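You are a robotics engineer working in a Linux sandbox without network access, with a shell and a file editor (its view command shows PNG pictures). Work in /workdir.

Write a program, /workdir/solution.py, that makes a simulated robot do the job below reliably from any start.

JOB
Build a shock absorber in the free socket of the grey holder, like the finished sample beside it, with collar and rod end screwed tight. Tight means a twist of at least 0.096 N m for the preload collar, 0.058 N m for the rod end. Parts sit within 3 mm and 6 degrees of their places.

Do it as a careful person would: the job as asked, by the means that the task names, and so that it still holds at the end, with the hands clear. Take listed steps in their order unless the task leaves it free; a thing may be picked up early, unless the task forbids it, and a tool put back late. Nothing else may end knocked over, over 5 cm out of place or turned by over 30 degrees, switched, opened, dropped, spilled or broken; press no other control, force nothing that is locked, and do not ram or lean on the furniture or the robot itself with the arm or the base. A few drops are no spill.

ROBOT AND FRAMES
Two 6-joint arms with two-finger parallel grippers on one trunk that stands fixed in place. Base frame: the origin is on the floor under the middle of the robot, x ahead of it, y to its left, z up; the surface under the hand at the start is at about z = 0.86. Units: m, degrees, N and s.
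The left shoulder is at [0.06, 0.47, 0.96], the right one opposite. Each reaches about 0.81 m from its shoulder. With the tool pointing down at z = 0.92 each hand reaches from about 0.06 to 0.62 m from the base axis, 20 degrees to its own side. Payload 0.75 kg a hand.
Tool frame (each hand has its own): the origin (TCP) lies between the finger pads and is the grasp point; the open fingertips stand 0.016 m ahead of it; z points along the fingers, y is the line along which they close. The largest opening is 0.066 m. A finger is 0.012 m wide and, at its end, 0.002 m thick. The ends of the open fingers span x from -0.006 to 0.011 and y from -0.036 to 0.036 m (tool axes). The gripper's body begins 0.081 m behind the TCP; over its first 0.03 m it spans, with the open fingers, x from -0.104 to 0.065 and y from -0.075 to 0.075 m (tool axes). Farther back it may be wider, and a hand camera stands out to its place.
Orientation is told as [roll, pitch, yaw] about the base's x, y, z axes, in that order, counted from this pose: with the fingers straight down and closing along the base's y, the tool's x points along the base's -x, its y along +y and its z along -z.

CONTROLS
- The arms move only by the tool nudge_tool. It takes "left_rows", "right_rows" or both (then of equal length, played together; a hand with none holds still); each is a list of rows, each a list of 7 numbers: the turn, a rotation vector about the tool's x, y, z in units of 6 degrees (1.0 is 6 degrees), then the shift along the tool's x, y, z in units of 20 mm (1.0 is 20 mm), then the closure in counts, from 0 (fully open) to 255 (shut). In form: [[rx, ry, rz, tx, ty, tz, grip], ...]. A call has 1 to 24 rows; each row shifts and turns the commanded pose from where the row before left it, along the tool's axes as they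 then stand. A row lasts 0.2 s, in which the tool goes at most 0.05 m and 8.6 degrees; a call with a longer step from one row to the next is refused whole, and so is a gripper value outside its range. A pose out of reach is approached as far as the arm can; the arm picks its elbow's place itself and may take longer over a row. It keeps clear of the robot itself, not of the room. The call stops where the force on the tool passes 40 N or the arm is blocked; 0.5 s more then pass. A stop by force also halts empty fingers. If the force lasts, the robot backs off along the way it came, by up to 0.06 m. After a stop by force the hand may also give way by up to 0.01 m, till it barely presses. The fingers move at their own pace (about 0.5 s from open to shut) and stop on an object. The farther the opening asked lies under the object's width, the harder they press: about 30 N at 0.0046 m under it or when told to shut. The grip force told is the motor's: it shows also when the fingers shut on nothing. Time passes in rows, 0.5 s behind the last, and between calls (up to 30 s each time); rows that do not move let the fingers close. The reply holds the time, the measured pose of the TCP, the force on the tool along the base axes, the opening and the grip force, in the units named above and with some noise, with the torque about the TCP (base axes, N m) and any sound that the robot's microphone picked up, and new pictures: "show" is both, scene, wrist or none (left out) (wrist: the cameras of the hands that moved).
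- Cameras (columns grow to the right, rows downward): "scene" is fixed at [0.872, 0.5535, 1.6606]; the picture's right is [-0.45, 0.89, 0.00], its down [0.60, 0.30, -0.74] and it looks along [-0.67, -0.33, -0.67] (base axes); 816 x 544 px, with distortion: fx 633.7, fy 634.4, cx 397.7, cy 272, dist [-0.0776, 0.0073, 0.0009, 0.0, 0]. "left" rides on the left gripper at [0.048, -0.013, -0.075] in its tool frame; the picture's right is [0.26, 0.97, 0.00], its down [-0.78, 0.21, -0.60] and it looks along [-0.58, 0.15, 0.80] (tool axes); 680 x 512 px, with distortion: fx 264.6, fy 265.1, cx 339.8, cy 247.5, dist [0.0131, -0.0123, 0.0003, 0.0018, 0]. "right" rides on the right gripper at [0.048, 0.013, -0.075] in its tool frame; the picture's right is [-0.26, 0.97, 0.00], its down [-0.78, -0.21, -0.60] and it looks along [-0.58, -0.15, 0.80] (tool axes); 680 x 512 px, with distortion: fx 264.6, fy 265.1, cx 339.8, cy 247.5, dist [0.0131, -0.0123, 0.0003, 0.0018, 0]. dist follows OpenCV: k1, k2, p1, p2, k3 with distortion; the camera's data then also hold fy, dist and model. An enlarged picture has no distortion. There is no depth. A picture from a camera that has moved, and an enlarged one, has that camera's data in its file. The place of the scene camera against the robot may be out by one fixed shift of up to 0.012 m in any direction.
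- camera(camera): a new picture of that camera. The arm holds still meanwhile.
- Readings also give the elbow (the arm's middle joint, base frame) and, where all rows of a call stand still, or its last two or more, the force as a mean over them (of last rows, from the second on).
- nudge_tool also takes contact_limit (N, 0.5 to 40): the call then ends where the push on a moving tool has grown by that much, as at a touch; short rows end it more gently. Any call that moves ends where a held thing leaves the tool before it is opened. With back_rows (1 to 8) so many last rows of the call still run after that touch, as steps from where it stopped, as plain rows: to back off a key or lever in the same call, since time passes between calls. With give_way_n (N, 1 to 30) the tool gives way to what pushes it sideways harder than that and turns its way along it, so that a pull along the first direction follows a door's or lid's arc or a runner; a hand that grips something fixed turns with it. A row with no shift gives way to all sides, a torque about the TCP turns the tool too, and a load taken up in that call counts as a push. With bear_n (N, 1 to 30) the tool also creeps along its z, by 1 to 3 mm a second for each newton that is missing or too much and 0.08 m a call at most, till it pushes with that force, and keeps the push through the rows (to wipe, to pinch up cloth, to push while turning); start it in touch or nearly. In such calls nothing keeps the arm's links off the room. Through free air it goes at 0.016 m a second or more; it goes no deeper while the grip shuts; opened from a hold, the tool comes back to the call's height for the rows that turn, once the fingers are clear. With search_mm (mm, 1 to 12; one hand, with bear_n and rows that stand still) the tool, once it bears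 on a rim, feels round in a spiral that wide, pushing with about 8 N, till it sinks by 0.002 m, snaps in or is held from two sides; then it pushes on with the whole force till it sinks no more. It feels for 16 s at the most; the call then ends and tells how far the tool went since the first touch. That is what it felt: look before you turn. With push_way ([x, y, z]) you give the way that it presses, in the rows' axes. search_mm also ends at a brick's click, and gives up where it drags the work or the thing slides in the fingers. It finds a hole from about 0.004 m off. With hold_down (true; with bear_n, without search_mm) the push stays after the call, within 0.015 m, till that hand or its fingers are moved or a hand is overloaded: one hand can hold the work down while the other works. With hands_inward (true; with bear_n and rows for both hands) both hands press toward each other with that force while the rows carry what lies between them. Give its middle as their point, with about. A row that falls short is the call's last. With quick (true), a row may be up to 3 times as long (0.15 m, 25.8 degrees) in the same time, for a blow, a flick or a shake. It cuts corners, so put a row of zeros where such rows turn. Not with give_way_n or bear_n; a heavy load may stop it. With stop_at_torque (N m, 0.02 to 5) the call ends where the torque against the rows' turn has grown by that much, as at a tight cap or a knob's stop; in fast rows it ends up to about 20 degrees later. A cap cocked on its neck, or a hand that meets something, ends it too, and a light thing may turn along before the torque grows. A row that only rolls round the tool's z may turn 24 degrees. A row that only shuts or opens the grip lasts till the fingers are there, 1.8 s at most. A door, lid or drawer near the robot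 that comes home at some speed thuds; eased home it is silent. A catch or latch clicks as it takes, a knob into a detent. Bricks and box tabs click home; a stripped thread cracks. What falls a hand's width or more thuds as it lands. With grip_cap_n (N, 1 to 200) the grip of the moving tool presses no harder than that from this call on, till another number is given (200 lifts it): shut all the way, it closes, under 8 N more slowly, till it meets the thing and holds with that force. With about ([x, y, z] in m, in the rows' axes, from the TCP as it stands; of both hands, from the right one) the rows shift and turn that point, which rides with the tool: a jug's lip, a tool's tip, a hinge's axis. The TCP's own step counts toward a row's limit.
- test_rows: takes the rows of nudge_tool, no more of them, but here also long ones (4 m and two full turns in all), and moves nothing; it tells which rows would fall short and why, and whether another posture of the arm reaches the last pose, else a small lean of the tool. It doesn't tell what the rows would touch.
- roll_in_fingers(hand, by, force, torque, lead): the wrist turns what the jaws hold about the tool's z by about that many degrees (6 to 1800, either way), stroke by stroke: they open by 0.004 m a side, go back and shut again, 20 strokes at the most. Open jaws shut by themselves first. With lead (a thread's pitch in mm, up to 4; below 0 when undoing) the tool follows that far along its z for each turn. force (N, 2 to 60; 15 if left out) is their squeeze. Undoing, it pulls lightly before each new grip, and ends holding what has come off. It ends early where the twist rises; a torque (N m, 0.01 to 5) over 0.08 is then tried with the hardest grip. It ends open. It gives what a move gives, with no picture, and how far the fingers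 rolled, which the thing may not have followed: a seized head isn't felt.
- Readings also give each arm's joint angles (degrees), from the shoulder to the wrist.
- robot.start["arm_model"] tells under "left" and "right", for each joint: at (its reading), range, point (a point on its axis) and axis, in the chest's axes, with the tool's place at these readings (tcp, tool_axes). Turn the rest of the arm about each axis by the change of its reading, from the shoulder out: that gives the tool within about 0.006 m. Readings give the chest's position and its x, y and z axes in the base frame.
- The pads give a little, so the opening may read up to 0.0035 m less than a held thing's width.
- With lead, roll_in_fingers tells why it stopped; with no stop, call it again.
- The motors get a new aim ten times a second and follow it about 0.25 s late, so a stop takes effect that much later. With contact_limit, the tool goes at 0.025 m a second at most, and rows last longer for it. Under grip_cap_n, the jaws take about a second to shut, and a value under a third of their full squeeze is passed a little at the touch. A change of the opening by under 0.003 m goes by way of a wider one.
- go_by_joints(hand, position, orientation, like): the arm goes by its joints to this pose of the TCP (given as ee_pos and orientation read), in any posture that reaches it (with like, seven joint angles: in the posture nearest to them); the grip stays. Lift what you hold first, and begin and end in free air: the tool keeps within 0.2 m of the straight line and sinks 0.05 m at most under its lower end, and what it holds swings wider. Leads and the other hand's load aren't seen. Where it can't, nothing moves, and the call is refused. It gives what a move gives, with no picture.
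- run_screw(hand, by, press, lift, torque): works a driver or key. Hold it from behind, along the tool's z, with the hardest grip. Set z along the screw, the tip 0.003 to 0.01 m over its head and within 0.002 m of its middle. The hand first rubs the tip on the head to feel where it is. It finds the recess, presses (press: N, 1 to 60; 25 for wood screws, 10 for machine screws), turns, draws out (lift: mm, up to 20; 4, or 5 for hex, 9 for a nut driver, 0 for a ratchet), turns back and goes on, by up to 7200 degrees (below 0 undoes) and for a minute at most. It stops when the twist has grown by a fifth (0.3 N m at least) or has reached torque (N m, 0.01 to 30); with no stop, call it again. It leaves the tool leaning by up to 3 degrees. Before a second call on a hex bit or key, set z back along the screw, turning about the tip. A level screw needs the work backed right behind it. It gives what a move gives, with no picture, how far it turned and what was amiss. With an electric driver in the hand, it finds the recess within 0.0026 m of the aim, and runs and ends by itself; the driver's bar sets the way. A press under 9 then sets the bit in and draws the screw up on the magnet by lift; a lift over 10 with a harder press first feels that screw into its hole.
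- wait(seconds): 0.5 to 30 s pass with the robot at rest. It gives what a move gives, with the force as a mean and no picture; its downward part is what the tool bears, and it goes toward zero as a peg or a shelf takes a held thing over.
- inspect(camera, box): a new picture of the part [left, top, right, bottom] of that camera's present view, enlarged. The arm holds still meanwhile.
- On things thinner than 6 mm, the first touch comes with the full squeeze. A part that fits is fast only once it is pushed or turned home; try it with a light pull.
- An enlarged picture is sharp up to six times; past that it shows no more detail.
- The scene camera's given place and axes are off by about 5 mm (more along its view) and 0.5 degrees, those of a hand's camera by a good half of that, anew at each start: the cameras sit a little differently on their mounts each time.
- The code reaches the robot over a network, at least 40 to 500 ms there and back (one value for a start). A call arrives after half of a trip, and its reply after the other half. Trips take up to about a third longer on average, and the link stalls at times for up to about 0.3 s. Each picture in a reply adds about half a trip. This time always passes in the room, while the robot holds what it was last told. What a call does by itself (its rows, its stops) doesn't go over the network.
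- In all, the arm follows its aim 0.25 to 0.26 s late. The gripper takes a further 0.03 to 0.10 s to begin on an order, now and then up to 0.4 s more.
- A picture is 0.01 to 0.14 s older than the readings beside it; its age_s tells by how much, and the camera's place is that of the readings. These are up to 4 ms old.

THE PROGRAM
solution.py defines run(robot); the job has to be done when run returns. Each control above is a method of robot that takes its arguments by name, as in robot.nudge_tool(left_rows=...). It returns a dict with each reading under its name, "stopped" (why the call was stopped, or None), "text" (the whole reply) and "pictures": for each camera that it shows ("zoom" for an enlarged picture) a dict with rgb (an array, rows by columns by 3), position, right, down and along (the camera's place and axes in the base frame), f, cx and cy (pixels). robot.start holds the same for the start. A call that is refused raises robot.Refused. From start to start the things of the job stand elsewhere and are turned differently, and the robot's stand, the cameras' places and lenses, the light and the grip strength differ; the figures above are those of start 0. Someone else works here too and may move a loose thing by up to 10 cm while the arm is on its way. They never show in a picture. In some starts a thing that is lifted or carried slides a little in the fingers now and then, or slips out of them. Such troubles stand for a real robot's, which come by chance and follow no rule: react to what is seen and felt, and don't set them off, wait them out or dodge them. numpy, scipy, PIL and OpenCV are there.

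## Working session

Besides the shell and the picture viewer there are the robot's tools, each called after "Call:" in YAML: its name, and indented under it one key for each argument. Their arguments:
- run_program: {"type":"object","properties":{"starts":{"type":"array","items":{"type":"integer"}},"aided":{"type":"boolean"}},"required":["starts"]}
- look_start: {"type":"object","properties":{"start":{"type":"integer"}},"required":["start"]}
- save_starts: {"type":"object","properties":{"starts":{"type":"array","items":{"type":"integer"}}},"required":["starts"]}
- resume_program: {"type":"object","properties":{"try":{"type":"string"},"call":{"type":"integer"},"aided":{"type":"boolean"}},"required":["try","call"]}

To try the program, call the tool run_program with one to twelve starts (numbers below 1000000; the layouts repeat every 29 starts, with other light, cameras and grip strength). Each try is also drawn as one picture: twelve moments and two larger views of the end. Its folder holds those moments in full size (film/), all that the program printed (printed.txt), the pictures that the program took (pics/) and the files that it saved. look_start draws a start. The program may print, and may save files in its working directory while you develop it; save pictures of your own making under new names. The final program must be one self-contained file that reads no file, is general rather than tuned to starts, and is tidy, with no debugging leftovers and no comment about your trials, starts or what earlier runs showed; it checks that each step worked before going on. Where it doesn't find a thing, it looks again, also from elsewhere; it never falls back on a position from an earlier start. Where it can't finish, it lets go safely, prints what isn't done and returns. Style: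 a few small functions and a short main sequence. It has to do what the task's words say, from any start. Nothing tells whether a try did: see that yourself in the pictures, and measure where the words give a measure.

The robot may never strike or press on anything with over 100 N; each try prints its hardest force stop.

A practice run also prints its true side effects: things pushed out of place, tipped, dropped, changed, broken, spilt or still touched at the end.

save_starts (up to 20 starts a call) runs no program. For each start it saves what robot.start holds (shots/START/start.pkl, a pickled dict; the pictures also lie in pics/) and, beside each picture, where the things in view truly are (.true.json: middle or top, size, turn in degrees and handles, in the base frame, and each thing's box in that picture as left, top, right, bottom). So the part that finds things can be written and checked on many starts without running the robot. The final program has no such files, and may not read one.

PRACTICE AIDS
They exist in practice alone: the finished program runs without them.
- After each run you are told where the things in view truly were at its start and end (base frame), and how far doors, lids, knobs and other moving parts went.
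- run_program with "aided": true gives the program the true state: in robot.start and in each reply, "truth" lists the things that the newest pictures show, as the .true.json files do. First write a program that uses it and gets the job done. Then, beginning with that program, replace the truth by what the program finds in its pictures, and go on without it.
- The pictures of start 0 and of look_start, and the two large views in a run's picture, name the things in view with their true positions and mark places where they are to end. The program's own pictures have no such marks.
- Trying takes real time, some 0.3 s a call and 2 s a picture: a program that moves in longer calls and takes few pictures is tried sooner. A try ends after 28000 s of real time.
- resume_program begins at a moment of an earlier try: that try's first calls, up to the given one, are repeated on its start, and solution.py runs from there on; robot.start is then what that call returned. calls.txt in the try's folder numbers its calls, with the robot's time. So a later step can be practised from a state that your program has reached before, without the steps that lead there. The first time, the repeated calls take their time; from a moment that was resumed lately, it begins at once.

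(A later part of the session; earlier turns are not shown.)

```bash
cd /workdir; wc -l src/*.py dev/*.py; cat src/a_geo.py src/b_see.py
```

```text
  132 src/a_geo.py
   95 src/b_see.py
   57 src/c_things.py
  196 src/d_arm.py
   71 src/e_plan.py
  222 src/f_job.py
   28 dev/ba.py
   39 dev/base.py
   48 dev/bundle.py
   56 dev/e1.py
   15 dev/e2.py
   20 dev/e3.py
   24 dev/e4.py
   16 dev/e5.py
    6 dev/e6.py
  113 dev/fitlib.py
   19 dev/geo.py
   61 dev/hooks.py
   26 dev/lib.py
    4 dev/mk.py
   36 dev/mock.py
   13 dev/mont.py
   13 dev/plot.py
   28 dev/rect.py
   14 dev/survey.py
    9 dev/t1.py
   55 dev/t10.py
    9 dev/t2.py
   17 dev/t3.py
    7 dev/t4.py
   10 dev/t5.py
   29 dev/t6.py
   14 dev/t7.py
   26 dev/t8.py
   25 dev/t9.py
   15 dev/u1.py
   13 dev/u2.py
   11 dev/u3.py
    6 dev/v1.py
   11 dev/v2.py
   19 dev/v3.py
 1628 total
"""Builds a shock absorber in the free socket of the holder.

Lengths are in mm and angles in degrees. The work frame has its origin on the bench under the free
socket, z up, and the sample on its -y side.
"""
from collections import namedtuple

import cv2
import numpy as np
from numpy.linalg import inv, norm
from scipy.optimize import least_squares
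from scipy.spatial import ConvexHull
from scipy.spatial.transform import Rotation


class Trouble(Exception):
    """A step did not work."""


# ---------------------------------------------------------------- poses and shapes

def pose(shift=(0, 0, 0), turn=(0, 0, 0)):
    T = np.eye(4)
    T[:3, :3], T[:3, 3] = cv2.Rodrigues(np.radians(np.asarray(turn, float)))[0], shift
    return T


def twist(T):
    return np.r_[T[:3, 3], Rotation.from_matrix(T[:3, :3]).as_rotvec(degrees=True)]


def screw(x):
    return pose(x[:3], x[3:])


def up(height, yaw=0):
    return pose((0, 0, height), (0, 0, yaw))


def apply(T, points):
    return np.asarray(points) @ T[:3, :3].T + T[:3, 3]


def unit(v):
    return v / (norm(v, axis=-1, keepdims=True) + 1e-12)


# A shape is a list of convex pieces. Each row of `edges` is a point on an edge, the edge's direction
# and the normals of the two faces that meet there; `planes` bound the volume that hides other edges.
Piece = namedtuple("Piece", "edges planes")


def stroke(a, b, left=(0, 0, 0), right=(0, 0, 0), spacing=1.5):
    a, b = np.asarray(a, float), np.asarray(b, float)
    count = int(np.clip(round(norm(b - a) / spacing), 1, 24))
    return [[a + (b - a) * (i + 0.5) / count, unit(b - a), left, right] for i in range(count)]


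def solid(corners, show="bst"):
    """The convex hull of the corners, showing the edges at its bottom, sides and top as asked."""
    hull, edges = ConvexHull(corners), []
    low, high = corners[:, 2].min(), corners[:, 2].max()
    for i, j in np.ndindex(hull.neighbors.shape):
        left, right = hull.equations[[i, hull.neighbors[i, j]], :3]
        a, b = corners[np.delete(hull.simplices[i], j)]
        kind = "b" if a[2] == b[2] == low else "t" if a[2] == b[2] == high else "s"
        if i < hull.neighbors[i, j] and left @ right < 0.9999 and kind in show:
            edges += stroke(a, b, left, right)
    return [Piece(np.reshape(edges, (-1, 4, 3)), np.unique(hull.equations.round(5), axis=0))]


def ring(radius, z, sides=40):
    t = np.linspace(0, 2 * np.pi, sides, endpoint=False)
    return np.c_[radius * np.cos(t), radius * np.sin(t), np.full(sides, z)]


def lathe(profile, show="bst", sides=40):
    return solid(np.concatenate([ring(radius, z, sides) for radius, z in profile]), show)


def drum(radius, low, high, show="bst", bevel=0, sides=40):
    profile = [(radius - bevel, low), (radius, low + bevel), (radius, high - bevel), (radius - bevel, high)]
    return lathe(sorted(set(profile)), show, sides)


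def block(x, y, low, high, show="bst"):
    return solid(np.array([(i, j, k) for i in (-x, x) for j in (-y, y) for k in (low, high)], float), show)


def line(points, closed=False):
    ends = np.roll(points, -1, 0) if closed else points[1:]
    return [Piece(np.array([e for a, b in zip(points, ends) for e in stroke(a, b)]), np.zeros((0, 4)))]


def circle(radius, z, sides=20):
    return line(ring(radius, z, sides), True)


def wire(path, radius, sides=18):
    edges = []
    for a, b in zip(path, path[1:]):
        along = unit(b - a)
        across = unit(np.cross(along, [0, 0, 1]))
        out = ring(1, 0, 2 * sides) @ [across, np.cross(along, across), along]
        edges += [[(a + b) / 2 + radius * out[k - 1], along, out[k - 2], out[k]] for k in range(0, 2 * sides, 2)]
    return [Piece(np.array(edges), np.zeros((0, 4)))]


def moved(shape, T):
    back = inv(T)
    return [Piece(p.edges @ T[:3, :3].T + np.outer([1, 0, 0, 0], T[:3, 3]), p.planes @ back) for p in shape]


def hidden(points, eye, shape):
    """Which of the points a piece of the shape hides from the eye."""
    result = np.zeros(len(points), bool)
    for planes in (p.planes for p in shape if len(p.planes)):
        near, far = points @ planes[:, :3].T + planes[:, 3] + 0.15, planes @ np.r_[eye, 1] + 0.15
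        cross = near / (near - far + 1e-12)
        enter = np.where(near > far, cross, 0).max(1, initial=0)
        leave = np.where(near <= far, cross, 1).min(1, initial=1)
        result |= enter < leave
    return result


def outline(shape, eye, screens=()):
    """Points and directions of the shape's creases and silhouettes that the eye sees."""
    points, along, left, right = np.concatenate([p.edges for p in shape]).transpose(1, 0, 2)
    a, b = ((eye - points) * left).sum(1) >= 0, ((eye - points) * right).sum(1) >= 0
    keep = (a != b) | (a & ((left * right).sum(1) < 0.93))
    keep[keep] = ~hidden(points[keep], eye, [*shape, *screens])
    return points[keep], along[keep]


# ---------------------------------------------------------------- pictures

def camera_pose(picture):
    axes = Rotation.from_matrix(np.column_stack([picture[k] for k in ("right", "down", "along")]))
    return pose(1000 * np.asarray(picture["position"]), axes.as_rotvec(degrees=True))


class View:
    """An enlarged picture, its camera's pose in the work frame, and what blocks its sight."""

    def __init__(self, picture, camera, screens=()):
        self.rgb = cv2.GaussianBlur(picture["rgb"].astype(np.float32), (0, 0), 0.8)
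        self.f, self.centre = picture["f"], np.array([picture["cx"], picture["cy"]])
        self.camera, self.screens = camera, list(screens)

    def pixels(self, points):
        seen = apply(inv(self.camera), points)
        return self.centre + self.f * seen[..., :2] / np.maximum(seen[..., 2:], 1)

    def covers(self, uv, margin=4):
        return ((uv > margin) & (uv < np.array(self.rgb.shape[1::-1]) - 1 - margin)).all(-1)

    def edges(self, shape, T):
        """The shape's edges at pose T: pixels, normals, and how a twist of T moves them along these."""
        eye = inv(T) @ self.camera
        points, along = outline(shape, eye[:3, 3], moved(self.screens, inv(T)))
        uv = self.pixels(apply(T, points))
        normal = unit(self.pixels(apply(T, points + 0.01 * along)) - uv)[:, ::-1] * [1, -1]
        depth = apply(inv(eye), points)[:, 2:]
        pull = np.c_[self.f * normal, ((self.centre - uv) * normal).sum(1)] / depth @ eye[:3, :3].T
        keep = self.covers(uv)
        return uv[keep], normal[keep], np.c_[pull, np.radians(np.cross(points, pull))][keep]

    def offsets(self, uv, normal, reach):
        """How far along each normal the picture's nearest clear edge lies, and how clear it is."""
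        steps = np.arange(-int(2 * reach) - 3, int(2 * reach) + 4) / 2
        probe = uv[:, None] + normal[:, None] * steps[:, None]
        sideways = normal[:, None, ::-1] * [1, -1]
        profile = np.mean([cv2.remap(self.rgb, (probe + k * sideways).astype(np.float32), None, cv2.INTER_CUBIC,
                                     borderMode=cv2.BORDER_REPLICATE) for k in (-3, -1.5, 0, 1.5, 3)], 0)
        slope, steps = norm(profile[:, 2:] - profile[:, :-2], axis=2), steps[2:-2]
        a, b, c = slope[:, :-2], slope[:, 1:-1], slope[:, 2:]
        merit = np.where((b >= a) & (b > c) & (b > 2.5), np.sqrt(b) * np.exp(-(steps / reach) ** 2), 0)
        best = np.arange(len(uv)), merit.argmax(1)
        a, b, c = a[best], b[best], c[best]
        return steps[best[1]] + (a - c) / 4 / np.minimum(a - 2 * b + c, -1e-6), (merit[best] > 0) * np.minimum(b / 12, 1)

    def edge_maps(self, shrink):
        """For twelve directions, how much each pixel of the shrunk picture looks like an edge across it."""
        small = cv2.resize(16 * np.sqrt(self.rgb), None, fx=1 / shrink, fy=1 / shrink, interpolation=cv2.INTER_AREA)
        gx, gy = (cv2.Sobel(cv2.GaussianBlur(small, (0, 0), 0.7), -1, *d) / 8 for d in ((1, 0), (0, 1)))
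        slopes = np.array([norm(gx * np.cos(a) + gy * np.sin(a), axis=2) for a in np.arange(12) * np.pi / 12])
        clear = np.maximum(slopes - 1.5 * np.roll(slopes, 6, 0), 0).astype(np.float32)
        return np.array([cv2.GaussianBlur(m / (m + 4), (0, 0), 1) for m in clear])


Fit = namedtuple("Fit", "pose score doubt")


def scan(view, shape, guesses, radius, shrink=2):
    """The best of the guessed poses, each shifted across the line of sight by up to radius."""
    depth = apply(inv(view.camera), guesses[0][:3, 3])[2]
    reach, best = int(np.clip(radius * view.f / depth / shrink, 1, 150)), (-1, guesses[0])
    maps = np.pad(view.edge_maps(shrink), ((0, 0), (reach, reach), (reach, reach)))
    for T in guesses:
        uv, normal, pull = view.edges(shape, T)
        if len(uv) < 12:
            continue
        ways = np.round(np.arctan2(normal[:, 1], normal[:, 0]) * 12 / np.pi).astype(int) % 12
        votes = sum(maps[k, v:v + 2 * reach + 1, u:u + 2 * reach + 1]
                    for k, (u, v) in zip(ways, (uv / shrink).astype(int))) / (len(uv) + 10)
        if votes.max() > best[0]:
            shift = shrink * (np.array(np.unravel_index(votes.argmax(), votes.shape))[::-1] - reach)
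            best = votes.max(), T @ pose(np.linalg.lstsq(pull[:, :3], normal @ shift, rcond=None)[0])
    return best[1]


def fit(views, shape, expected, spread, start=None, reach=8):
    """Lays the shape's edges onto those in the views; spread tells how far from `expected` it may be."""
    T, stiffness = expected if start is None else start, np.diag(1 / np.asarray(spread, float))
    for reach in np.geomspace(reach, 1.5, 7):
        found = [(view, *view.edges(shape, T)) for view in views]
        found = [(pull, *view.offsets(uv, normal, reach)) for view, uv, normal, pull in found if len(uv)]
        if sum(len(f[0]) for f in found) < 12:
            return Fit(expected, 0, np.diag(spread) ** 2)
        pull, offset, clear = map(np.concatenate, zip(*found))
        step, drift = np.zeros(6), twist(inv(expected) @ T)
        for softness in (1, 0.5, 0.25, 0.25):
            weight = clear / np.hypot(1, (pull @ step - offset) / (softness * reach)) / np.sqrt(reach)
            system = np.r_[pull * weight[:, None], stiffness]
            step = np.linalg.lstsq(system, np.r_[offset * weight, -stiffness @ drift], rcond=None)[0]
        T = T @ screw(step)
    return Fit(T, np.mean(np.minimum(2 * clear, 1) * (abs(pull @ step - offset) < 0.8)), inv(system.T @ system))
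```

```bash
cd /workdir; cat src/c_things.py src/d_arm.py src/e_plan.py
```

```text
# ---------------------------------------------------------------- the things of the job

def fingers(opening):
    """Both fingers in the tool frame: their volume, and the edges that show well."""
    shape = []
    for side in (1, -1):
        def at(x, y, back):
            return np.array([x, side * (opening / 2 - 0.1 + y), 15.8 - back])
        front, rear, notch = at(-1.3, 0, 0), at(9.5, 0, 0), at(2.8, 1.45, 18.1)
        shape += line([at(-11.1, 2.4, 30), front, rear, at(14.8, 2.4, 30)])
        shape += line([at(0, 2.4, 30), notch, at(5.5, 2.4, 30)])
        corners = [at(x, y, back) for back, xs, ys in ((0, (-1.3, 9.5), (0.2, 1.5)), (60, (-21, 20), (5, 26)))
                   for x in xs for y in ys]
        shape += solid(np.array(corners), "")
        shape += solid(np.array([at(x, y, back) for x, back in ((18, 50), (35, 62), (35, 80), (0, 80))
                                 for y in (4, 28)]), "")
    return shape


def eye():
    profile = ((4.85, 8.7), (6.76, 18.74), (5.06, 23.9), (0, 26))
    shape = solid(np.unique([(x, side * y, z) for x in (-3.54, 3.54) for side in (1, -1) for y, z in profile], axis=0), "st")
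    return shape + [p for x in (-3.88, 3.88) for r in (1.57, 3.52) for p in moved(circle(r, 0, 16), pose((x, 0, 18.95), (0, 90, 0)))]


def spring():
    coil = np.tile(ring(11.85, 0, 12), (8, 1))[:85] + np.outer(np.linspace(3, 62, 85), [0, 0, 1])
    ends = [drum(12.7, z, z + 2)[0]._replace(planes=np.zeros((0, 4))) for z in (0, 63)]
    return wire(coil, 1.04) + ends + circle(10.45, 2, 40) + circle(10.45, 65, 40)


SAMPLE_AT, BLOCK_AT = pose((0, -72, 0)), pose((-50, 88, -2))
BODY = (drum(12.4, 18, 34.2, sides=6) + drum(9.9, 34.2, 48.7, "st") + drum(9.57, 48.7, 78, "st")
        + lathe([(9.57, 78), (7.48, 80.5)], "t") + drum(7.48, 80.5, 85, "st") + drum(2, 85, 118, "s") + drum(2, 118, 126.2, "t"))
COLLAR = drum(15, 0, 9) + circle(10.2, 9, 40)
STOP = drum(7, 0, 12, bevel=0.3) + circle(3.4, 12)
SPRING = spring()
CUP = drum(9, 0, 4, "") + drum(13.5, 4, 10, bevel=0.3) + drum(7, 9.7, 14, "st", 0.3) + circle(2.4, 14)
ROD_END = drum(6.5, 0, 9, bevel=0.3) + eye()
SOCKET = drum(17, 4.6, 30, sides=6)
HOLDER = (moved(block(30.36, 64.73, -1.1, 4.6, "bt"), pose((0, -36, 0))) + SOCKET + circle(14.4, 30, 6)
          + [p for x in (-25.26, 25.26) for y in (-95.25, 23.25) for p in moved(circle(2.3, 4.6, 12), pose((x, y, 0)))]
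          + moved(SOCKET + drum(15, 34.8, 43.9) + drum(9.57, 43.9, 78, "s") + drum(9, 43.9, 109, "")
                  + moved(CUP, up(104.7)) + moved(ROD_END, up(119.2)), SAMPLE_AT))

# Heights count from a part's own origin: `hold` is where the fingertips go, `foot` its lowest point.
# `meet`, `rest` and `seat` are the origin's heights over the bench where it first meets the build, where
# it comes to rest by its weight, and where it ends. `torque` (N m) is what it is screwed to.
Part = namedtuple("Part", "name shape width foot height hold squeeze meet rest seat torque")
PARTS = [Part("shock body", BODY, 19, 7, 126, 55, 15, 12, 0, 0, 0),
         Part("preload collar", COLLAR, 30, 0, 9, 3, 10, 80.5, 38.2, 34.2, 0.14),
         Part("bump stop", STOP, 14, 0, 12, 4, 10, 126.2, 85, 85, 0),
         Part("shock spring", SPRING, 25, 0, 65, 45, 10, 80.5, 43.2, 43.2, 0),
         Part("spring cup", CUP, 27, 0, 14, 4, 10, 126.2, 104.2, 104.2, 0),
         Part("rod end", ROD_END, 13, 0, 26, 3.5, 12, 126.2, 122, 119.2, 0.09)]


# ---------------------------------------------------------------- arms

JOINTS = [0, 1, 3, 4, 5, 6]
SAG = np.array([0, 2.05, 1.5, 5, 3, 0])  # how far a joint gives under the hand, per metre of lever
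STICK = np.array([0.12, 0.65, 0.1, 0, 0, 0])  # how far friction lets a joint trail its command
FINGERS_DOWN = pose(turn=(0, 180, 0))
CORNER = np.array([9.5, 0, 15.8])  # the lower corner of a leaning hand's fingertips, tool frame
OPEN = 66


def hand_pose(point, heading, lean):
    """The tool with its fingertips' lower corner at the point, leaning forward along the heading."""
    return pose(point, (0, 0, heading)) @ pose(turn=(0, -lean, 0)) @ FINGERS_DOWN @ pose(-CORNER)


def between(A, B, shift=25, turn=6):
    """Evenly spaced poses from A, which is left out, to B."""
    x = twist(inv(A) @ B)
    count = max(1, int(np.ceil(max(norm(x[:3]) / shift, norm(x[3:]) / turn))))
    return [A @ screw(x * (i + 1) / count) for i in range(count)]


def zoom_box(picture, camera, points, margin):
    """The part of a camera's picture that holds these points with a margin (mm) round them."""
    seen = apply(inv(camera), points)
    depth = np.maximum(seen[:, 2:], 20)
    uv = [picture["cx"], picture["cy"]] + picture["f"] * seen[:, :2] / depth
    size, pad = np.array(picture["rgb"].shape[1::-1]), margin * picture["f"] / depth
    low, high = np.clip((uv - pad).min(0), 0, size), np.clip((uv + pad).max(0), 0, size)
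    extent = size * np.clip(((high - low) / size).max(), 1 / 6, 1)
    corner = np.clip((low + high - extent) / 2, 0, size - extent)
    return [int(v) for v in (*corner, *(corner + extent))]


class Arm:
    """One arm: turns poses in the work frame into rows, and readings into poses in the work frame."""

    def __init__(self, robot, hand, stand):
        start, model = robot.start, robot.start["arm_model"][hand]
        self.robot, self.hand, self.side = robot, hand, 1 if hand == "left" else -1
        chest = 1000 * np.array(start["chest position"])
        self.axes, self.pivots = unit(np.array(model["axis"])[JOINTS]), 1000 * np.array(model["point"])[JOINTS] + chest
        self.zero, self.range = np.array(model["at"])[JOINTS], np.array(model["range"])[JOINTS].T
        self.tool_zero = pose(1000 * np.array(model["tcp"]) + chest,
                              Rotation.from_matrix(np.transpose(model["tool_axes"])).as_rotvec(degrees=True))
        self.stand, self.offsets, self.mount, self.sightings = stand, np.zeros(6), np.eye(4), []
        self.bias, self.way, self.grip, self.lens = np.zeros(6), np.zeros(6), OPEN, start["pictures"][hand]
        self.read(start)
        self.told_camera = inv(self.reading) @ camera_pose(self.lens)
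        self.command = self.forward(self.q + self.sag(self.q))[0]

    def forward(self, q):
        """The tool's pose in the base frame, and its twist per degree of each joint."""
        T, axes, pivots = np.eye(4), [], []
        for axis, pivot, angle in zip(self.axes, self.pivots, q - self.zero):
            axes.append(T[:3, :3] @ axis)
            pivots.append(apply(T, pivot))
            step = pose(turn=axis * angle)
            step[:3, 3] = pivot - apply(step, pivot)
            T = T @ step
        T = T @ self.tool_zero
        return T, np.c_[np.radians(np.cross(axes, T[:3, 3] - np.array(pivots))), axes].T

    def backward(self, T, q):
        for _ in range(25):
            now, jacobian = self.forward(q)
            error = np.r_[T[:3, 3] - now[:3, 3], twist(T @ inv(now))[3:]]
            step = np.linalg.solve(jacobian.T @ jacobian + 1e-4 * np.eye(6), jacobian.T @ error)
            q = q + step * min(1, 20 / (abs(step).max() + 1e-9))
            if abs(step).max() < 1e-3:
                break
        return q

    def sag(self, q):
        T, jacobian = self.forward(q)
        weight = T[:3, :3] @ [-20, 0, -110]
        return SAG * (np.degrees(jacobian[2]) + np.cross(jacobian[3:].T, weight)[:, 2]) / 1000

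    def tool(self, q=None):
        return self.stand @ self.forward((self.q if q is None else q) + self.offsets)[0]

    def joints(self, T, near):
        return self.backward(inv(self.stand) @ T, near + self.offsets) - self.offsets

    def read(self, reply):
        turn = Rotation.from_euler("xyz", reply[self.hand + "_orientation"], degrees=True).as_rotvec(degrees=True)
        self.reading = pose(1000 * np.array(reply[self.hand + "_ee_pos"]), turn) @ FINGERS_DOWN
        self.q = self.backward(self.reading, np.array(reply[self.hand + "_joint angles"])[JOINTS])
        self.opening, self.reply = 1000 * reply[self.hand + "_opening"], reply

    def send(self, commands, grips, **options):
        """Plays commanded base-frame poses as rows; tells why that stopped early, or None."""
        for i in range(0, len(commands), 24):
            chain = [self.command, *commands[i:i + 24]]
            steps = [twist(inv(A) @ B) for A, B in zip(chain, chain[1:])]
            rows = [[*(x[3:] / 6), *(x[:3] / 20), float(np.clip(255 * (1 - grip / 65.9), 0, 255))]
                    for x, grip in zip(steps, grips[i:])]
            self.read(self.robot.nudge_tool(**{self.hand + "_rows": np.array(rows).tolist()}, **options))
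            self.command, self.grip = chain[-1], grips[i + len(rows) - 1]
            if self.reply["stopped"]:
                self.command = self.reading
                return self.reply["stopped"]

    def follow(self, path, grip=None, free=True, **options):
        """Moves the tool through work-frame poses, leading each joint by its sag and its friction."""
        q, commands = self.q, [self.command]
        for T in path:
            q, last = self.joints(T, q), q
            self.way = np.where(abs(q - last) > 0.08, np.sign(q - last), self.way)
            lead = self.sag(q) + self.bias + STICK * self.way
            commands += between(commands[-1], self.forward(q + lead)[0], 48, 8.4)
        stopped = self.send(commands[1:], [self.grip if grip is None else grip] * (len(commands) - 1), **options)
        if free and not stopped:
            self.bias = np.clip(self.bias + 0.4 * (q - self.q), -1, 1)
        return stopped

    def move(self, T, shift=25, turn=6, **options):
        return self.follow(between(self.tool(), T, shift, turn), **options)

    def edge(self, shift):
        """Shifts the tool by a few mm from its command; the level part goes by the joints that stick least."""
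        q = self.backward(self.command, self.q)
        jacobian, ease = self.forward(q)[1], np.array([0, 0, 0.15, 1, 1, 0])
        level = self.stand[:3, :3] @ jacobian[:3] * ease * [[1], [1], [0.3]]
        step = ease * np.linalg.lstsq(np.r_[level, 0.2 * np.eye(6)], np.r_[shift[:2], np.zeros(7)], rcond=None)[0]
        step += np.linalg.solve(jacobian, np.r_[self.stand[2, :3] * shift[2], 0, 0, 0])
        if step[1] * self.way[1] < 0:
            step[1], self.way[1] = step[1] - 1.6 * STICK[1] * self.way[1], -self.way[1]
        goal = self.forward(q + step)[0]
        self.send([goal @ up(0, 1), goal], [self.grip] * 2)  # the roll makes the arm heed a small step

    def settle(self, point, goal, within, tries=8):
        """Brings a point of the tool frame straight over or under a goal; each step lands a little off."""
        for _ in range(tries):
            error = goal - apply(self.tool(), point)
            print("     settle", -error)
            if norm(error[:2]) < within:
                break
            self.edge(error * [0.7, 0.7, 0])

    def sink(self, point, goal, stride):
        """Lowers a point of the tool frame to a goal, keeping it over the goal; tells whether it got there."""
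        lag = 0
        while lag < 6:
            error = goal - apply(self.tool(), point)
            print("     sink", -error, "lag %.1f" % lag, self.reply[self.hand + "_ft_force"])
            if error[2] > -0.8:
                return True
            step = max(error[2], -stride)
            self.edge(np.r_[np.clip(0.6 * error[:2], -1, 1), step])
            lag = max(lag - step - (goal - apply(self.tool(), point) - error)[2], 0)
        return False

    def set_grip(self, opening, force=200, rows=1):
        self.send([self.command] * rows, [opening] * rows, grip_cap_n=force)

    def swing(self, T):
        """A free move by the joints to a base-frame pose, which also makes the command known again."""
        angles = Rotation.from_matrix((T @ FINGERS_DOWN)[:3, :3]).as_euler("xyz", degrees=True)
        self.read(self.robot.go_by_joints(hand=self.hand, position=(T[:3, 3] / 1000).tolist(), orientation=angles.tolist()))
        self.command, self.bias = T, np.zeros(6)

    def look(self, points, margin):
        """A view from the hand's camera, enlarged round these work-frame points."""
        tool = self.tool()
        box = zoom_box(self.lens, tool @ self.mount @ self.told_camera, np.reshape(points, (-1, 3)), margin)
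        picture = self.robot.inspect(camera=self.hand, box=box)["pictures"]["zoom"]
        return View(picture, tool @ self.mount @ inv(self.reading) @ camera_pose(picture), moved(fingers(self.opening), tool))

    def find_mount(self):
        """Measures from the open fingers how the camera sits on the hand; tells whether that worked."""
        tool, shape = self.tool(), fingers(self.opening)
        view = self.look(apply(tool, [(0, y, z) for y in (-35, 35) for z in (16, -12)]), 12)
        view.screens = []
        start = scan(view, shape, [tool @ pose((x, 0, z)) for x in (-4, 0, 4) for z in (-5, 0, 5)], 10)
        found = fit([view], shape, tool, [4, 4, 4, 0.2, 0.2, 0.2], start)
        if found.score > 0.5:
            self.mount = inv(found.pose) @ tool @ self.mount
        return found.score > 0.5

    def learn(self, found):
        """Takes in where the holder was seen, and refits the joints' offsets and the arm's stand."""
        weight = np.linalg.cholesky(inv(found.doubt + np.diag([0.5, 0.5, 0.5, 0.2, 0.2, 0.2]) ** 2)).T
        self.sightings.append((self.q, inv(inv(found.pose) @ self.tool()), weight))
        usual = [1.5, 0.5, 0.5, 2.5, 1.5, 2.5, 20, 20, 5, 0.4, 0.4, 10]
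        upright = pose(self.stand[:3, 3] @ -self.stand[:3, :3])

        def errors(x):
            stand = inv(upright @ screw(x[6:]))
            seen = [w @ twist(stand @ self.forward(q + x[:6])[0] @ back) for q, back, w in self.sightings[-12:]]
            return np.r_[np.ravel(seen), x / usual]

        x = least_squares(errors, np.r_[self.offsets, np.zeros(6)], loss="soft_l1", max_nfev=15).x
        self.offsets, self.stand = x[:6], inv(upright @ screw(x[6:]))


# ---------------------------------------------------------------- keeping clear

def hand_points(opening):
    """Points all over the hand in the tool frame: fingers, rail, both camera housings and wrist."""
    points = [(x, side * (opening / 2 + y), 15.8 - back)
              for back in range(0, 91, 10) for side in (1, -1) for y in (0, min(2 + 0.4 * back, 30))
              for x in (-2 - 0.33 * back, 3, 35 if 55 < back < 85 else 10 + 0.2 * back)]
    points += [(x, y, z) for x in (-35, 0, 35) for y in range(-75, 76, 15) for z in (-81, -96, -111)]
    points += [(x, y, z) for x in (-104, -80, -55, 50, 65) for y in range(-30, 31, 15) for z in (-70, -90, -111)]
    return np.r_[points, *(ring(45, z, 12) for z in (-130, -160, -190))]


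def gap(points, posts):
    """The least distance of these points from upright posts, each given as x, y, radius and height."""
    x, y, radius, height = np.transpose(posts)[:, :, None]
    aside, above = np.hypot(points[:, 0] - x, points[:, 1] - y) - radius, points[:, 2] - height
    return np.where((aside > 0) & (above > 0), np.hypot(aside, above), np.maximum(aside, above)).min()


def room(arm, T, points, posts):
    """The margin (mm) that a tool pose leaves to the posts, to the bench and to the end of the arm's reach."""
    wrist = apply(inv(arm.stand) @ T, [0, 0, -200]) - arm.pivots[1]
    placed = apply(T, points)
    return min(gap(placed, posts), placed[points[:, 2] < -50, 2].min(), 602 - norm(wrist), norm(wrist[:2]) - 130)


def outward(arm, point):
    """The heading from the arm's shoulder to a point."""
    x, y, _ = point - apply(arm.stand, arm.pivots[1])
    return np.degrees(np.arctan2(y, x))


def ahead(heading):
    return apply(up(0, heading), [1, 0, 0])


def glide(A, B):
    """Tool poses from A to B on which the wrist goes straight, and so stays within reach."""
    wrist = up(-200)
    count = max(len(between(A, B, 30, 7)), len(between(A @ wrist, B @ wrist, 30, 7)))
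    step = twist(inv(A @ wrist) @ B @ wrist) / count
    return [A @ wrist @ screw(step * (i + 1)) @ inv(wrist) for i in range(count)]


def travel(arm, goal, posts, load=(), grip=None):
    """Takes the tool to the goal on the lowest arch that keeps clear of the posts."""
    start, points = arm.tool(), np.r_[hand_points(max(arm.grip, arm.opening, grip or 0)), np.reshape(load, (-1, 3))]
    paths = [glide(start, goal)]
    for height in range(60, 261, 20):
        for back in (0, 0.6, 1.2):
            A, B = (pose(max(height - T[2, 3], 0) * (np.eye(3)[2] - back * unit(T[:3, 2] * [1, 1, 0]))) @ T
                    for T in (start, goal))
            paths.append(glide(start, A) + glide(A, B) + glide(B, goal))
    ends = [room(arm, T, points, posts) for T in (start, goal)]

    def lack(path):
        worst = 0
        for T in (T for A, B in zip([start, *path], path) for T in between(A, B, 15, 7)):
            wanted = min(18, *(end + 0.25 * norm((T - E)[:3, 3]) for end, E in zip(ends, (start, goal))))
            worst = max(worst, wanted - room(arm, T, points, posts))
        return worst

    best = np.inf, None
    for path in paths:
        best = min(best, (lack(path), path), key=lambda entry: entry[0])
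        if best[0] < 1:
            break
    if arm.follow(best[1], grip):
        raise Trouble(f"the {arm.hand} arm was stopped on its way")
```

```bash
cd /workdir; cat src/f_job.py dev/hooks.py dev/e6.py dev/lg.sh
```

```text
# ---------------------------------------------------------------- the job

HEADINGS, LEANS = range(-110, 111, 5), (30, 35, 40, 45, 50)


class Job:
    def __init__(self, robot, stand):
        self.robot, self.places, self.built, self.build, self.axis = robot, {}, [], [], np.eye(4)
        self.arms = [Arm(robot, hand, stand) for hand in ("left", "right")]

    def posts(self, without=None, build=True):
        """What stands about: sample, plate, block, the clutter behind the holder, loose parts and the build."""
        posts = [(0, -72, 16, 146), (0, 0, 17, 31), (0, 0, 40, 8), (0, -72, 40, 8), (*BLOCK_AT[:2, 3], 29, 26),
                 (130, -120, 60, 108)]
        posts += [(*self.places[p.name][:2, 3], max(p.width / 2, 10), p.height)
                  for p in PARTS if p.name in self.places and p is not without]
        return posts + [(0, 0, 15, 146 if len(self.built) == 6 else 126)] * (build and bool(self.built))

    def park(self, arm):
        home = arm.stand @ pose((250, arm.side * 420, 1150)) @ FINGERS_DOWN
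        if norm((arm.tool() - home)[:3, 3]) > 30:
            travel(arm, home, self.posts(), grip=OPEN)

    def turn_to(self, arm):
        for other in self.arms:
            if other is not arm:
                self.park(other)

    def calibrate(self, arm):
        """Looks at the holder from several sides to learn where the hand and its camera truly are."""
        side, frame = arm.side, [(x, y, z) for x in (-30, 30) for y, z in ((-100, 0), (30, 0), (-72, 140))]
        self.turn_to(arm)
        for i, (point, heading, lean) in enumerate([((-110, 30 * side, 200), -25 * side, 20), ((-130, 110 * side - 20, 185), -55 * side, 35),
                                                    ((-170, -20, 170), 0, 30), ((-150, -60 * side - 20, 180), 15 * side, 25),
                                                    ((-120, 20 * side, 170), -20 * side, 40)]):
            arm.follow(glide(arm.tool(), hand_pose(point, heading, lean)))
            if i == 0:
                arm.find_mount()
            radius = 20 if arm.sightings else 50
            view = arm.look(frame, radius / 2 + 5)
            sight = unit(view.camera[:3, 3] - [0, 0, 40])
            guesses = [up(40) @ pose(sight * d, sight * a) @ up(-40) for a in range(-6, 7, 3) for d in (-15, 0, 15)]
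            found = fit([view], HOLDER, np.eye(4), [30] * 3 + [5] * 3, scan(view, HOLDER, guesses, radius, 3), 12)
            if found.score > 0.5:
                arm.learn(found)

    def plan(self, part):
        """The arm, lean and headings for taking the part and for setting it in, with the most room."""
        place, posts, points = self.places[part.name], self.posts(part, False), hand_points(part.width + 18)
        best = -np.inf, None
        for arm in self.arms:
            for lean in LEANS:
                def merit(spot, heights, heading, posts):
                    poses = [hand_pose(spot + [0, 0, part.hold + z], heading, lean) for z in heights]
                    return min(14, *(room(arm, T, points, posts) for T in poses)), -0.04 * abs(heading - outward(arm, spot))
                takes = {h: merit(place[:3, 3], (0, 30), h, self.posts(part)) for h in HEADINGS}
                puts = {h: merit(np.zeros(3), (part.seat, self.clear(part) + 12), h, posts) for h in HEADINGS}
                for take in HEADINGS:
                    put = take if part.shape is BODY else max(puts, key=lambda h: sum(puts[h]))
                    score = sum(takes[take]) + sum(puts[put]) - 0.15 * abs(lean - 35)
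                    best = max(best, (score, (arm, lean, take, put)), key=lambda entry: entry[0])
        return best[1]

    def measure(self, arm, shape, expected, span, radius, spread, screens=(), guesses=()):
        """Looks at a shape between two of its heights, up to `radius` from where it is expected."""
        view = arm.look(apply(expected, [(0, 0, z) for z in span]), 17 + radius)
        view.screens += screens
        return fit([view], shape, expected, spread, scan(view, shape, [expected, *guesses], radius))

    def pick(self, arm, part, lean, heading):
        place, opening, span = self.places[part.name], part.width + 18, (part.foot, part.height)

        def grasp(above=0):
            spot = apply(place, [0, 0, part.hold]) + (0.5 if part.height < 30 else 4) * ahead(heading)
            return hand_pose(spot + above * (np.eye(3)[2] - 0.5 * ahead(heading)), heading, lean)

        travel(arm, grasp(35), self.posts(), grip=OPEN)
        place = self.measure(arm, part.shape, place, span, 10, [5, 5, 1.5, 0.3, 0.3, 10]).pose
        arm.move(grasp(8), 10, grip=opening)
        place = self.measure(arm, part.shape, place, span, 2, [2, 2, 1, 0.3, 0.3, 3]).pose
        arm.sink(CORNER, apply(grasp(), CORNER), 4)
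        arm.settle(CORNER, apply(grasp(), CORNER), 1.2, 2)
        arm.set_grip(0, part.squeeze, 7)
        tell(arm, "gripped")
        held = inv(arm.tool()) @ place
        held[1, 3] -= apply(held, [0, 0, part.hold])[1]
        del self.places[part.name]
        arm.move(up(40) @ arm.tool(), 8)
        return self.in_hand(arm, part, held)

    def in_hand(self, arm, part, held, screens=()):
        expected = arm.tool() @ held
        turned = [expected @ up(0, yaw) for yaw in range(-30, 31, 10)] * (part.shape is ROD_END)
        found = self.measure(arm, part.shape, expected, (part.foot, part.height), 2, [1.5, 1.5, 1.5, 2, 2, 10], screens, turned)
        return inv(arm.tool()) @ found.pose

    def sight(self, arm, screens=()):
        """Corrects the arm's stand by a look at the holder."""
        view = arm.look([(0, 0, 0), (0, 0, 126), (0, -72, 0), (0, -72, 100)], 28)
        view.screens += screens
        found = fit([view], HOLDER, np.eye(4), [1.2] * 3 + [0.35] * 3)
        if found.score > 0.5:
            arm.stand = inv(found.pose) @ arm.stand

    def find_axis(self, arm, screens=()):
        """Measures how the build, or else the empty socket, stands."""
        shape, span = (self.build, (45, 126)) if self.build else (HOLDER, (0, 45))
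        self.axis = self.measure(arm, shape, self.axis, span, 2, [1.2, 1.2, 0.8, 0.7, 0.7, 2], screens).pose

    def clear(self, part):
        """The least height at which the part passes over the build."""
        return 126.2 if self.build else 30 - part.foot

    def over(self, part, held, height, heading, lean):
        """The tool pose that holds the part on the build's axis at this height."""
        x, y, _ = (hand_pose((0, 0, 0), heading, lean) @ held)[:3, 0]
        return self.axis @ up(height, 0 if part.shape is BODY else np.degrees(np.arctan2(y, x))) @ inv(held)

    def set_in(self, arm, part, held, lean, heading):
        """Brings the part over the build, lowers it to where it rests and lets go; tells how it lies there."""
        def over(height):
            return self.over(part, held, height, heading, lean)

        def spot(height):
            return apply(self.axis, [0, 0, height + part.foot])

        load = apply(held, np.r_[ring(part.width / 2, part.foot, 8), ring(part.width / 2, part.height, 8)])
        travel(arm, pose(-60 * ahead(heading)) @ over(self.clear(part) + 20), self.posts(), load)
        self.sight(arm, self.build + moved(part.shape, arm.tool() @ held))
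        for attempt in range(4):
            arm.move(over(self.clear(part) + 20), 10)
            arm.move(over(self.clear(part) + 7), 3)
            held = self.in_hand(arm, part, held)
            self.find_axis(arm, moved(part.shape, arm.tool() @ held))
            foot = apply(held, [0, 0, part.foot])
            print("hover", twist(inv(self.axis) @ arm.tool() @ held), "axis", twist(self.axis))
            arm.sink(foot, spot(part.meet + 2.5), 7)
            arm.settle(foot, spot(part.meet), 0.5)
            if arm.sink(foot, spot(max(part.meet - 4, part.rest - 1)), 2.5):
                arm.sink(foot, spot(part.rest), 7)
            tell(arm, "pushed")
            held = self.in_hand(arm, part, held, moved(self.build or SOCKET, self.axis))
            where = inv(self.axis) @ arm.tool() @ held
            print("pushed", twist(where))
            if where[2, 3] < part.rest + 2.5:
                arm.set_grip(part.width + 14, rows=3)
                arm.move(pose([0, 0, 12] - 25 * ahead(heading)) @ arm.tool(), 8)
                return up(part.rest, twist(where)[5])
        raise Trouble(f"the {part.name} does not go on")

    def seated(self, arm, part, where):
        """How the part sits on the build."""
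        if self.build:
            self.find_axis(arm, moved(part.shape, self.axis @ where))
        higher = [self.axis @ where @ up(z) for z in (-3, 3, 6)]
        found = self.measure(arm, part.shape, self.axis @ where, (part.foot, part.height), 2, [1, 1, 3, 1, 1, 10],
                             moved(self.build, self.axis), higher)
        if found.score < 0.33:
            raise Trouble(f"the {part.name} is not on the build")
        return inv(self.axis) @ found.pose

    def plan_turns(self, part):
        """The arm, lean and headings for the longest clockwise stroke round the build."""
        points, posts = hand_points(part.width + 14), [p for p in self.posts(build=False) if p[:2] != (0, 0)]
        strokes = []
        for arm in self.arms:
            for lean in LEANS:
                free = [h for h in HEADINGS if abs(h - outward(arm, np.zeros(3))) < 55
                        and room(arm, hand_pose((0, 0, part.seat), h, lean), points, posts) > 9]
                for run in np.split(free, np.flatnonzero(np.diff(free) > 5) + 1):
                    if len(run):
                        strokes.append((run[-1] - run[0] - 0.8 * abs(lean - 35), (arm, lean, run[-1], run[0])))
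        return max(strokes, key=lambda entry: entry[0])[1]

    def tighten(self, part, where):
        arm, lean, first, last = self.plan_turns(part)
        print("turns", arm.hand, lean, first, last)
        self.turn_to(arm)
        opening = part.width + 14

        def arc(start, end, sink=0):
            spot = apply(self.axis, [0, 0, where[2, 3] + (0 if part.shape is COLLAR else 3) - sink])
            return [hand_pose(spot, h, lean) for h in np.linspace(start, end, int(abs(end - start) / 6) + 2)]

        middle = (first + last) / 2
        travel(arm, pose([0, 0, 20] - 40 * ahead(middle)) @ arc(middle, middle)[0], self.posts(), grip=opening)
        where = self.seated(arm, part, where)
        arm.move(arc(middle, middle)[0], 6)
        heading = middle
        for stroke in range(40):
            arm.follow(arc(heading, first))
            arm.set_grip(0, 20, 6)
            tell(arm, "shut")
            tight = arm.follow(arc(first, last, 0.5), free=False, stop_at_torque=part.torque)
            tell(arm, "turned")
            heading = np.degrees(np.arctan2(*arm.tool()[1::-1, 2]))
            arm.follow([arm.tool()] * 2, opening, free=False)
            where = where @ up(max((heading - first) / 1440 * (part.rest - part.seat), part.seat - where[2, 3]), heading - first)
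            if tight or stroke % 3 == 2 or part.shape is ROD_END:
                where = self.seated(arm, part, where)
                print("stroke", stroke, heading, twist(where), self.robot.truth[part.name])
            if tight and where[2, 3] < part.seat + 1:
                arm.move(pose([0, 0, 12] - 25 * ahead(heading)) @ arm.tool(), 8)
                return where
        raise Trouble(f"the {part.name} does not get tight")

    def mount(self, part):
        arm, lean, take, put = self.plan(part)
        print("---", part.name, arm.hand, lean, take, put)
        self.turn_to(arm)
        held = self.pick(arm, part, lean, take)
        where = self.set_in(arm, part, held, lean, put)
        self.built.append(part.name)
        where = self.seated(arm, part, where)
        print("seated", twist(where), self.robot.truth[part.name])
        save(self, part.name.split()[-1] + "_on", where=where)
        if part.torque:
            where = self.tighten(part, where)
        self.build = self.build + moved(part.shape, where if self.build else np.eye(4))
        save(self, part.name.split()[-1])
import pickle,os,time,sys,types,builtins
_m=types.ModuleType('devtypes'); sys.modules['devtypes']=_m; _m.Piece=Piece; Piece.__module__='devtypes'
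_log=open('log.txt','w',buffering=1)
def print(*a): builtins.print(*a,file=_log)
np.set_printoptions(suppress=True,linewidth=220,precision=2)
_fit=fit; _N=[0]; FITS=[]
def draw(view,items):
    im=np.clip(view.rgb,0,255).astype(np.uint8)[...,::-1].copy()
    for (shape,T),col in zip(items,[(0,255,0),(255,0,255),(255,255,0),(0,0,255)]*3):
        for u in view.edges(shape,T)[0]: cv2.circle(im,tuple(np.round(u*16).astype(int)),14,col,-1,cv2.LINE_AA,4)
    return im
def label(shape):
    if len(shape)>=len(BODY) and shape is not BODY and shape[0].planes.shape==BODY[0].planes.shape and np.allclose(shape[0].planes,BODY[0].planes): return 'BUILD'
    for k,v in globals().items():
        if v is shape and k.isupper(): return k
    return f'shape{len(shape)}'
def fit(views,shape,expected,spread,start=None,reach=8):
    f=_fit(views,shape,expected,spread,start,reach); _N[0]+=1
    print(f'  fit{_N[0]:03d} {label(shape)} score {f.score:.2f} off',twist(inv(expected)@f.pose),'sd',np.sqrt(np.diag(f.doubt)))
    for i,v in enumerate(views): cv2.imwrite(f'fit{_N[0]:03d}_{i}.jpg',draw(v,[(shape,f.pose)]))
    pickle.dump(dict(shape=[tuple(p) for p in shape] if label(shape)=='BUILD' else None,label=label(shape),pose=f.pose,expected=expected,spread=spread,score=f.score,views=[dict(png=cv2.imencode('.png',v.picture['rgb'])[1],f=v.f,cx=v.centre[0],cy=v.centre[1],camera=v.camera,screens=[tuple(p) for p in v.screens],**getattr(v,'info',{})) for v in views]),open(f'fit{_N[0]:03d}.pkl','wb'))
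    return f
_init=View.__init__
def _keep(s,picture,*a): _init(s,picture,*a); s.picture=picture
View.__init__=_keep
_look=Arm.look
def _look2(s,*a):
    v=_look(s,*a); v.info=dict(tool=s.tool(),opening=s.opening,hand=s.hand,mount=s.mount,q=s.q); return v
Arm.look=_look2
def tell(arm,note=''):
    o=arm.reply;h=arm.hand;T=arm.tool()
    print(f"t={o['t']} {note} corner",apply(T,CORNER),'F',o[h+'_ft_force'],'M',o[h+'_moment'],'open %.1f'%arm.opening,'grip',o[h+'_grip_force'],o['stopped'] or '')
def truth(robot,reply=None): return {t['name']:t for t in (reply or robot.start)['truth']}
class Counted:
    def __init__(s,r): s.r=r; s.n=0; s.start=r.start; s.Refused=r.Refused
    def __getattr__(s,k):
        f=getattr(s.r,k)
        def g(**kw):
            s.n+=1; o=f(**kw)
            if 'truth' in o: s.truth={t['name']:t for t in o['truth']}
            extra=[l for l in o.get('text','').splitlines() if not l.startswith(('t:','left','right','chest'))]
            if k!='inspect' and (extra or o.get('stopped')): print('   >>',s.n,k,o.get('stopped'),extra)
            return o
        return g
def save(job,name,**extra):
    r=job.robot
    d=dict(job={k:v for k,v in vars(job).items() if k not in('robot','arms')},arms=[{k:v for k,v in vars(a).items() if k!='robot'} for a in job.arms],start=r.start,n=r.n,N=_N[0],extra=extra)
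    pickle.dump(d,open(f'{name}.pkl','wb')); print('== saved',name,'at call',r.n)
def restore(robot,path):
    d=pickle.load(open(path,'rb')); robot.start=d['start']; robot.n=d['n']; _N[0]=d['N']; job=Job.__new__(Job); vars(job).update(d['job']); job.robot=robot; job.arms=[]
    for v in d['arms']: a=Arm.__new__(Arm); vars(a).update(v); a.robot=robot; job.arms.append(a)
    return job,d['extra']
def snap(job,point,margin=40):
    lens=job.robot.start['pictures']['scene']
    return job.robot.inspect(camera='scene',box=zoom_box(lens,job.W@camera_pose(lens),np.reshape(point,(-1,3)),margin))['pictures']['zoom']
def aided_job(robot):
    t=truth(robot); S=1000*np.array(t['finished shock absorber']['centre'])+[0,72,0]; S[2]=860; W=inv(pose(S))
    job=Job(robot,W); job.W=W
    for a in job.arms: a.swing(pose((250,a.side*420,1150))@FINGERS_DOWN)
    for p in PARTS: job.places[p.name]=BLOCK_AT if p.shape is BODY else pose(apply(W,1000*np.array(t[p.name]['centre']))*[1,1,0],(0,0,t[p.name]['yaw']+90))
    return job
def run(robot):
    robot=Counted(robot); job=aided_job(robot)
    for a in job.arms: job.calibrate(a)
    save(job,'cal')
    for part in PARTS: job.mount(part)
    for a in job.arms: job.park(a)
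#!/bin/bash
sed 's/ sd \[.*//; s/stopped in row/STOP/; s/(\(left\|right\) hand).*//; s/.size.: [^]]*\], //; s/{.name.: //; s/ M \[[^]]*\]//; s/, .foot_top.*//; s/  */ /g' /workdir/runs/$1/log.txt | cut -c1-170
```

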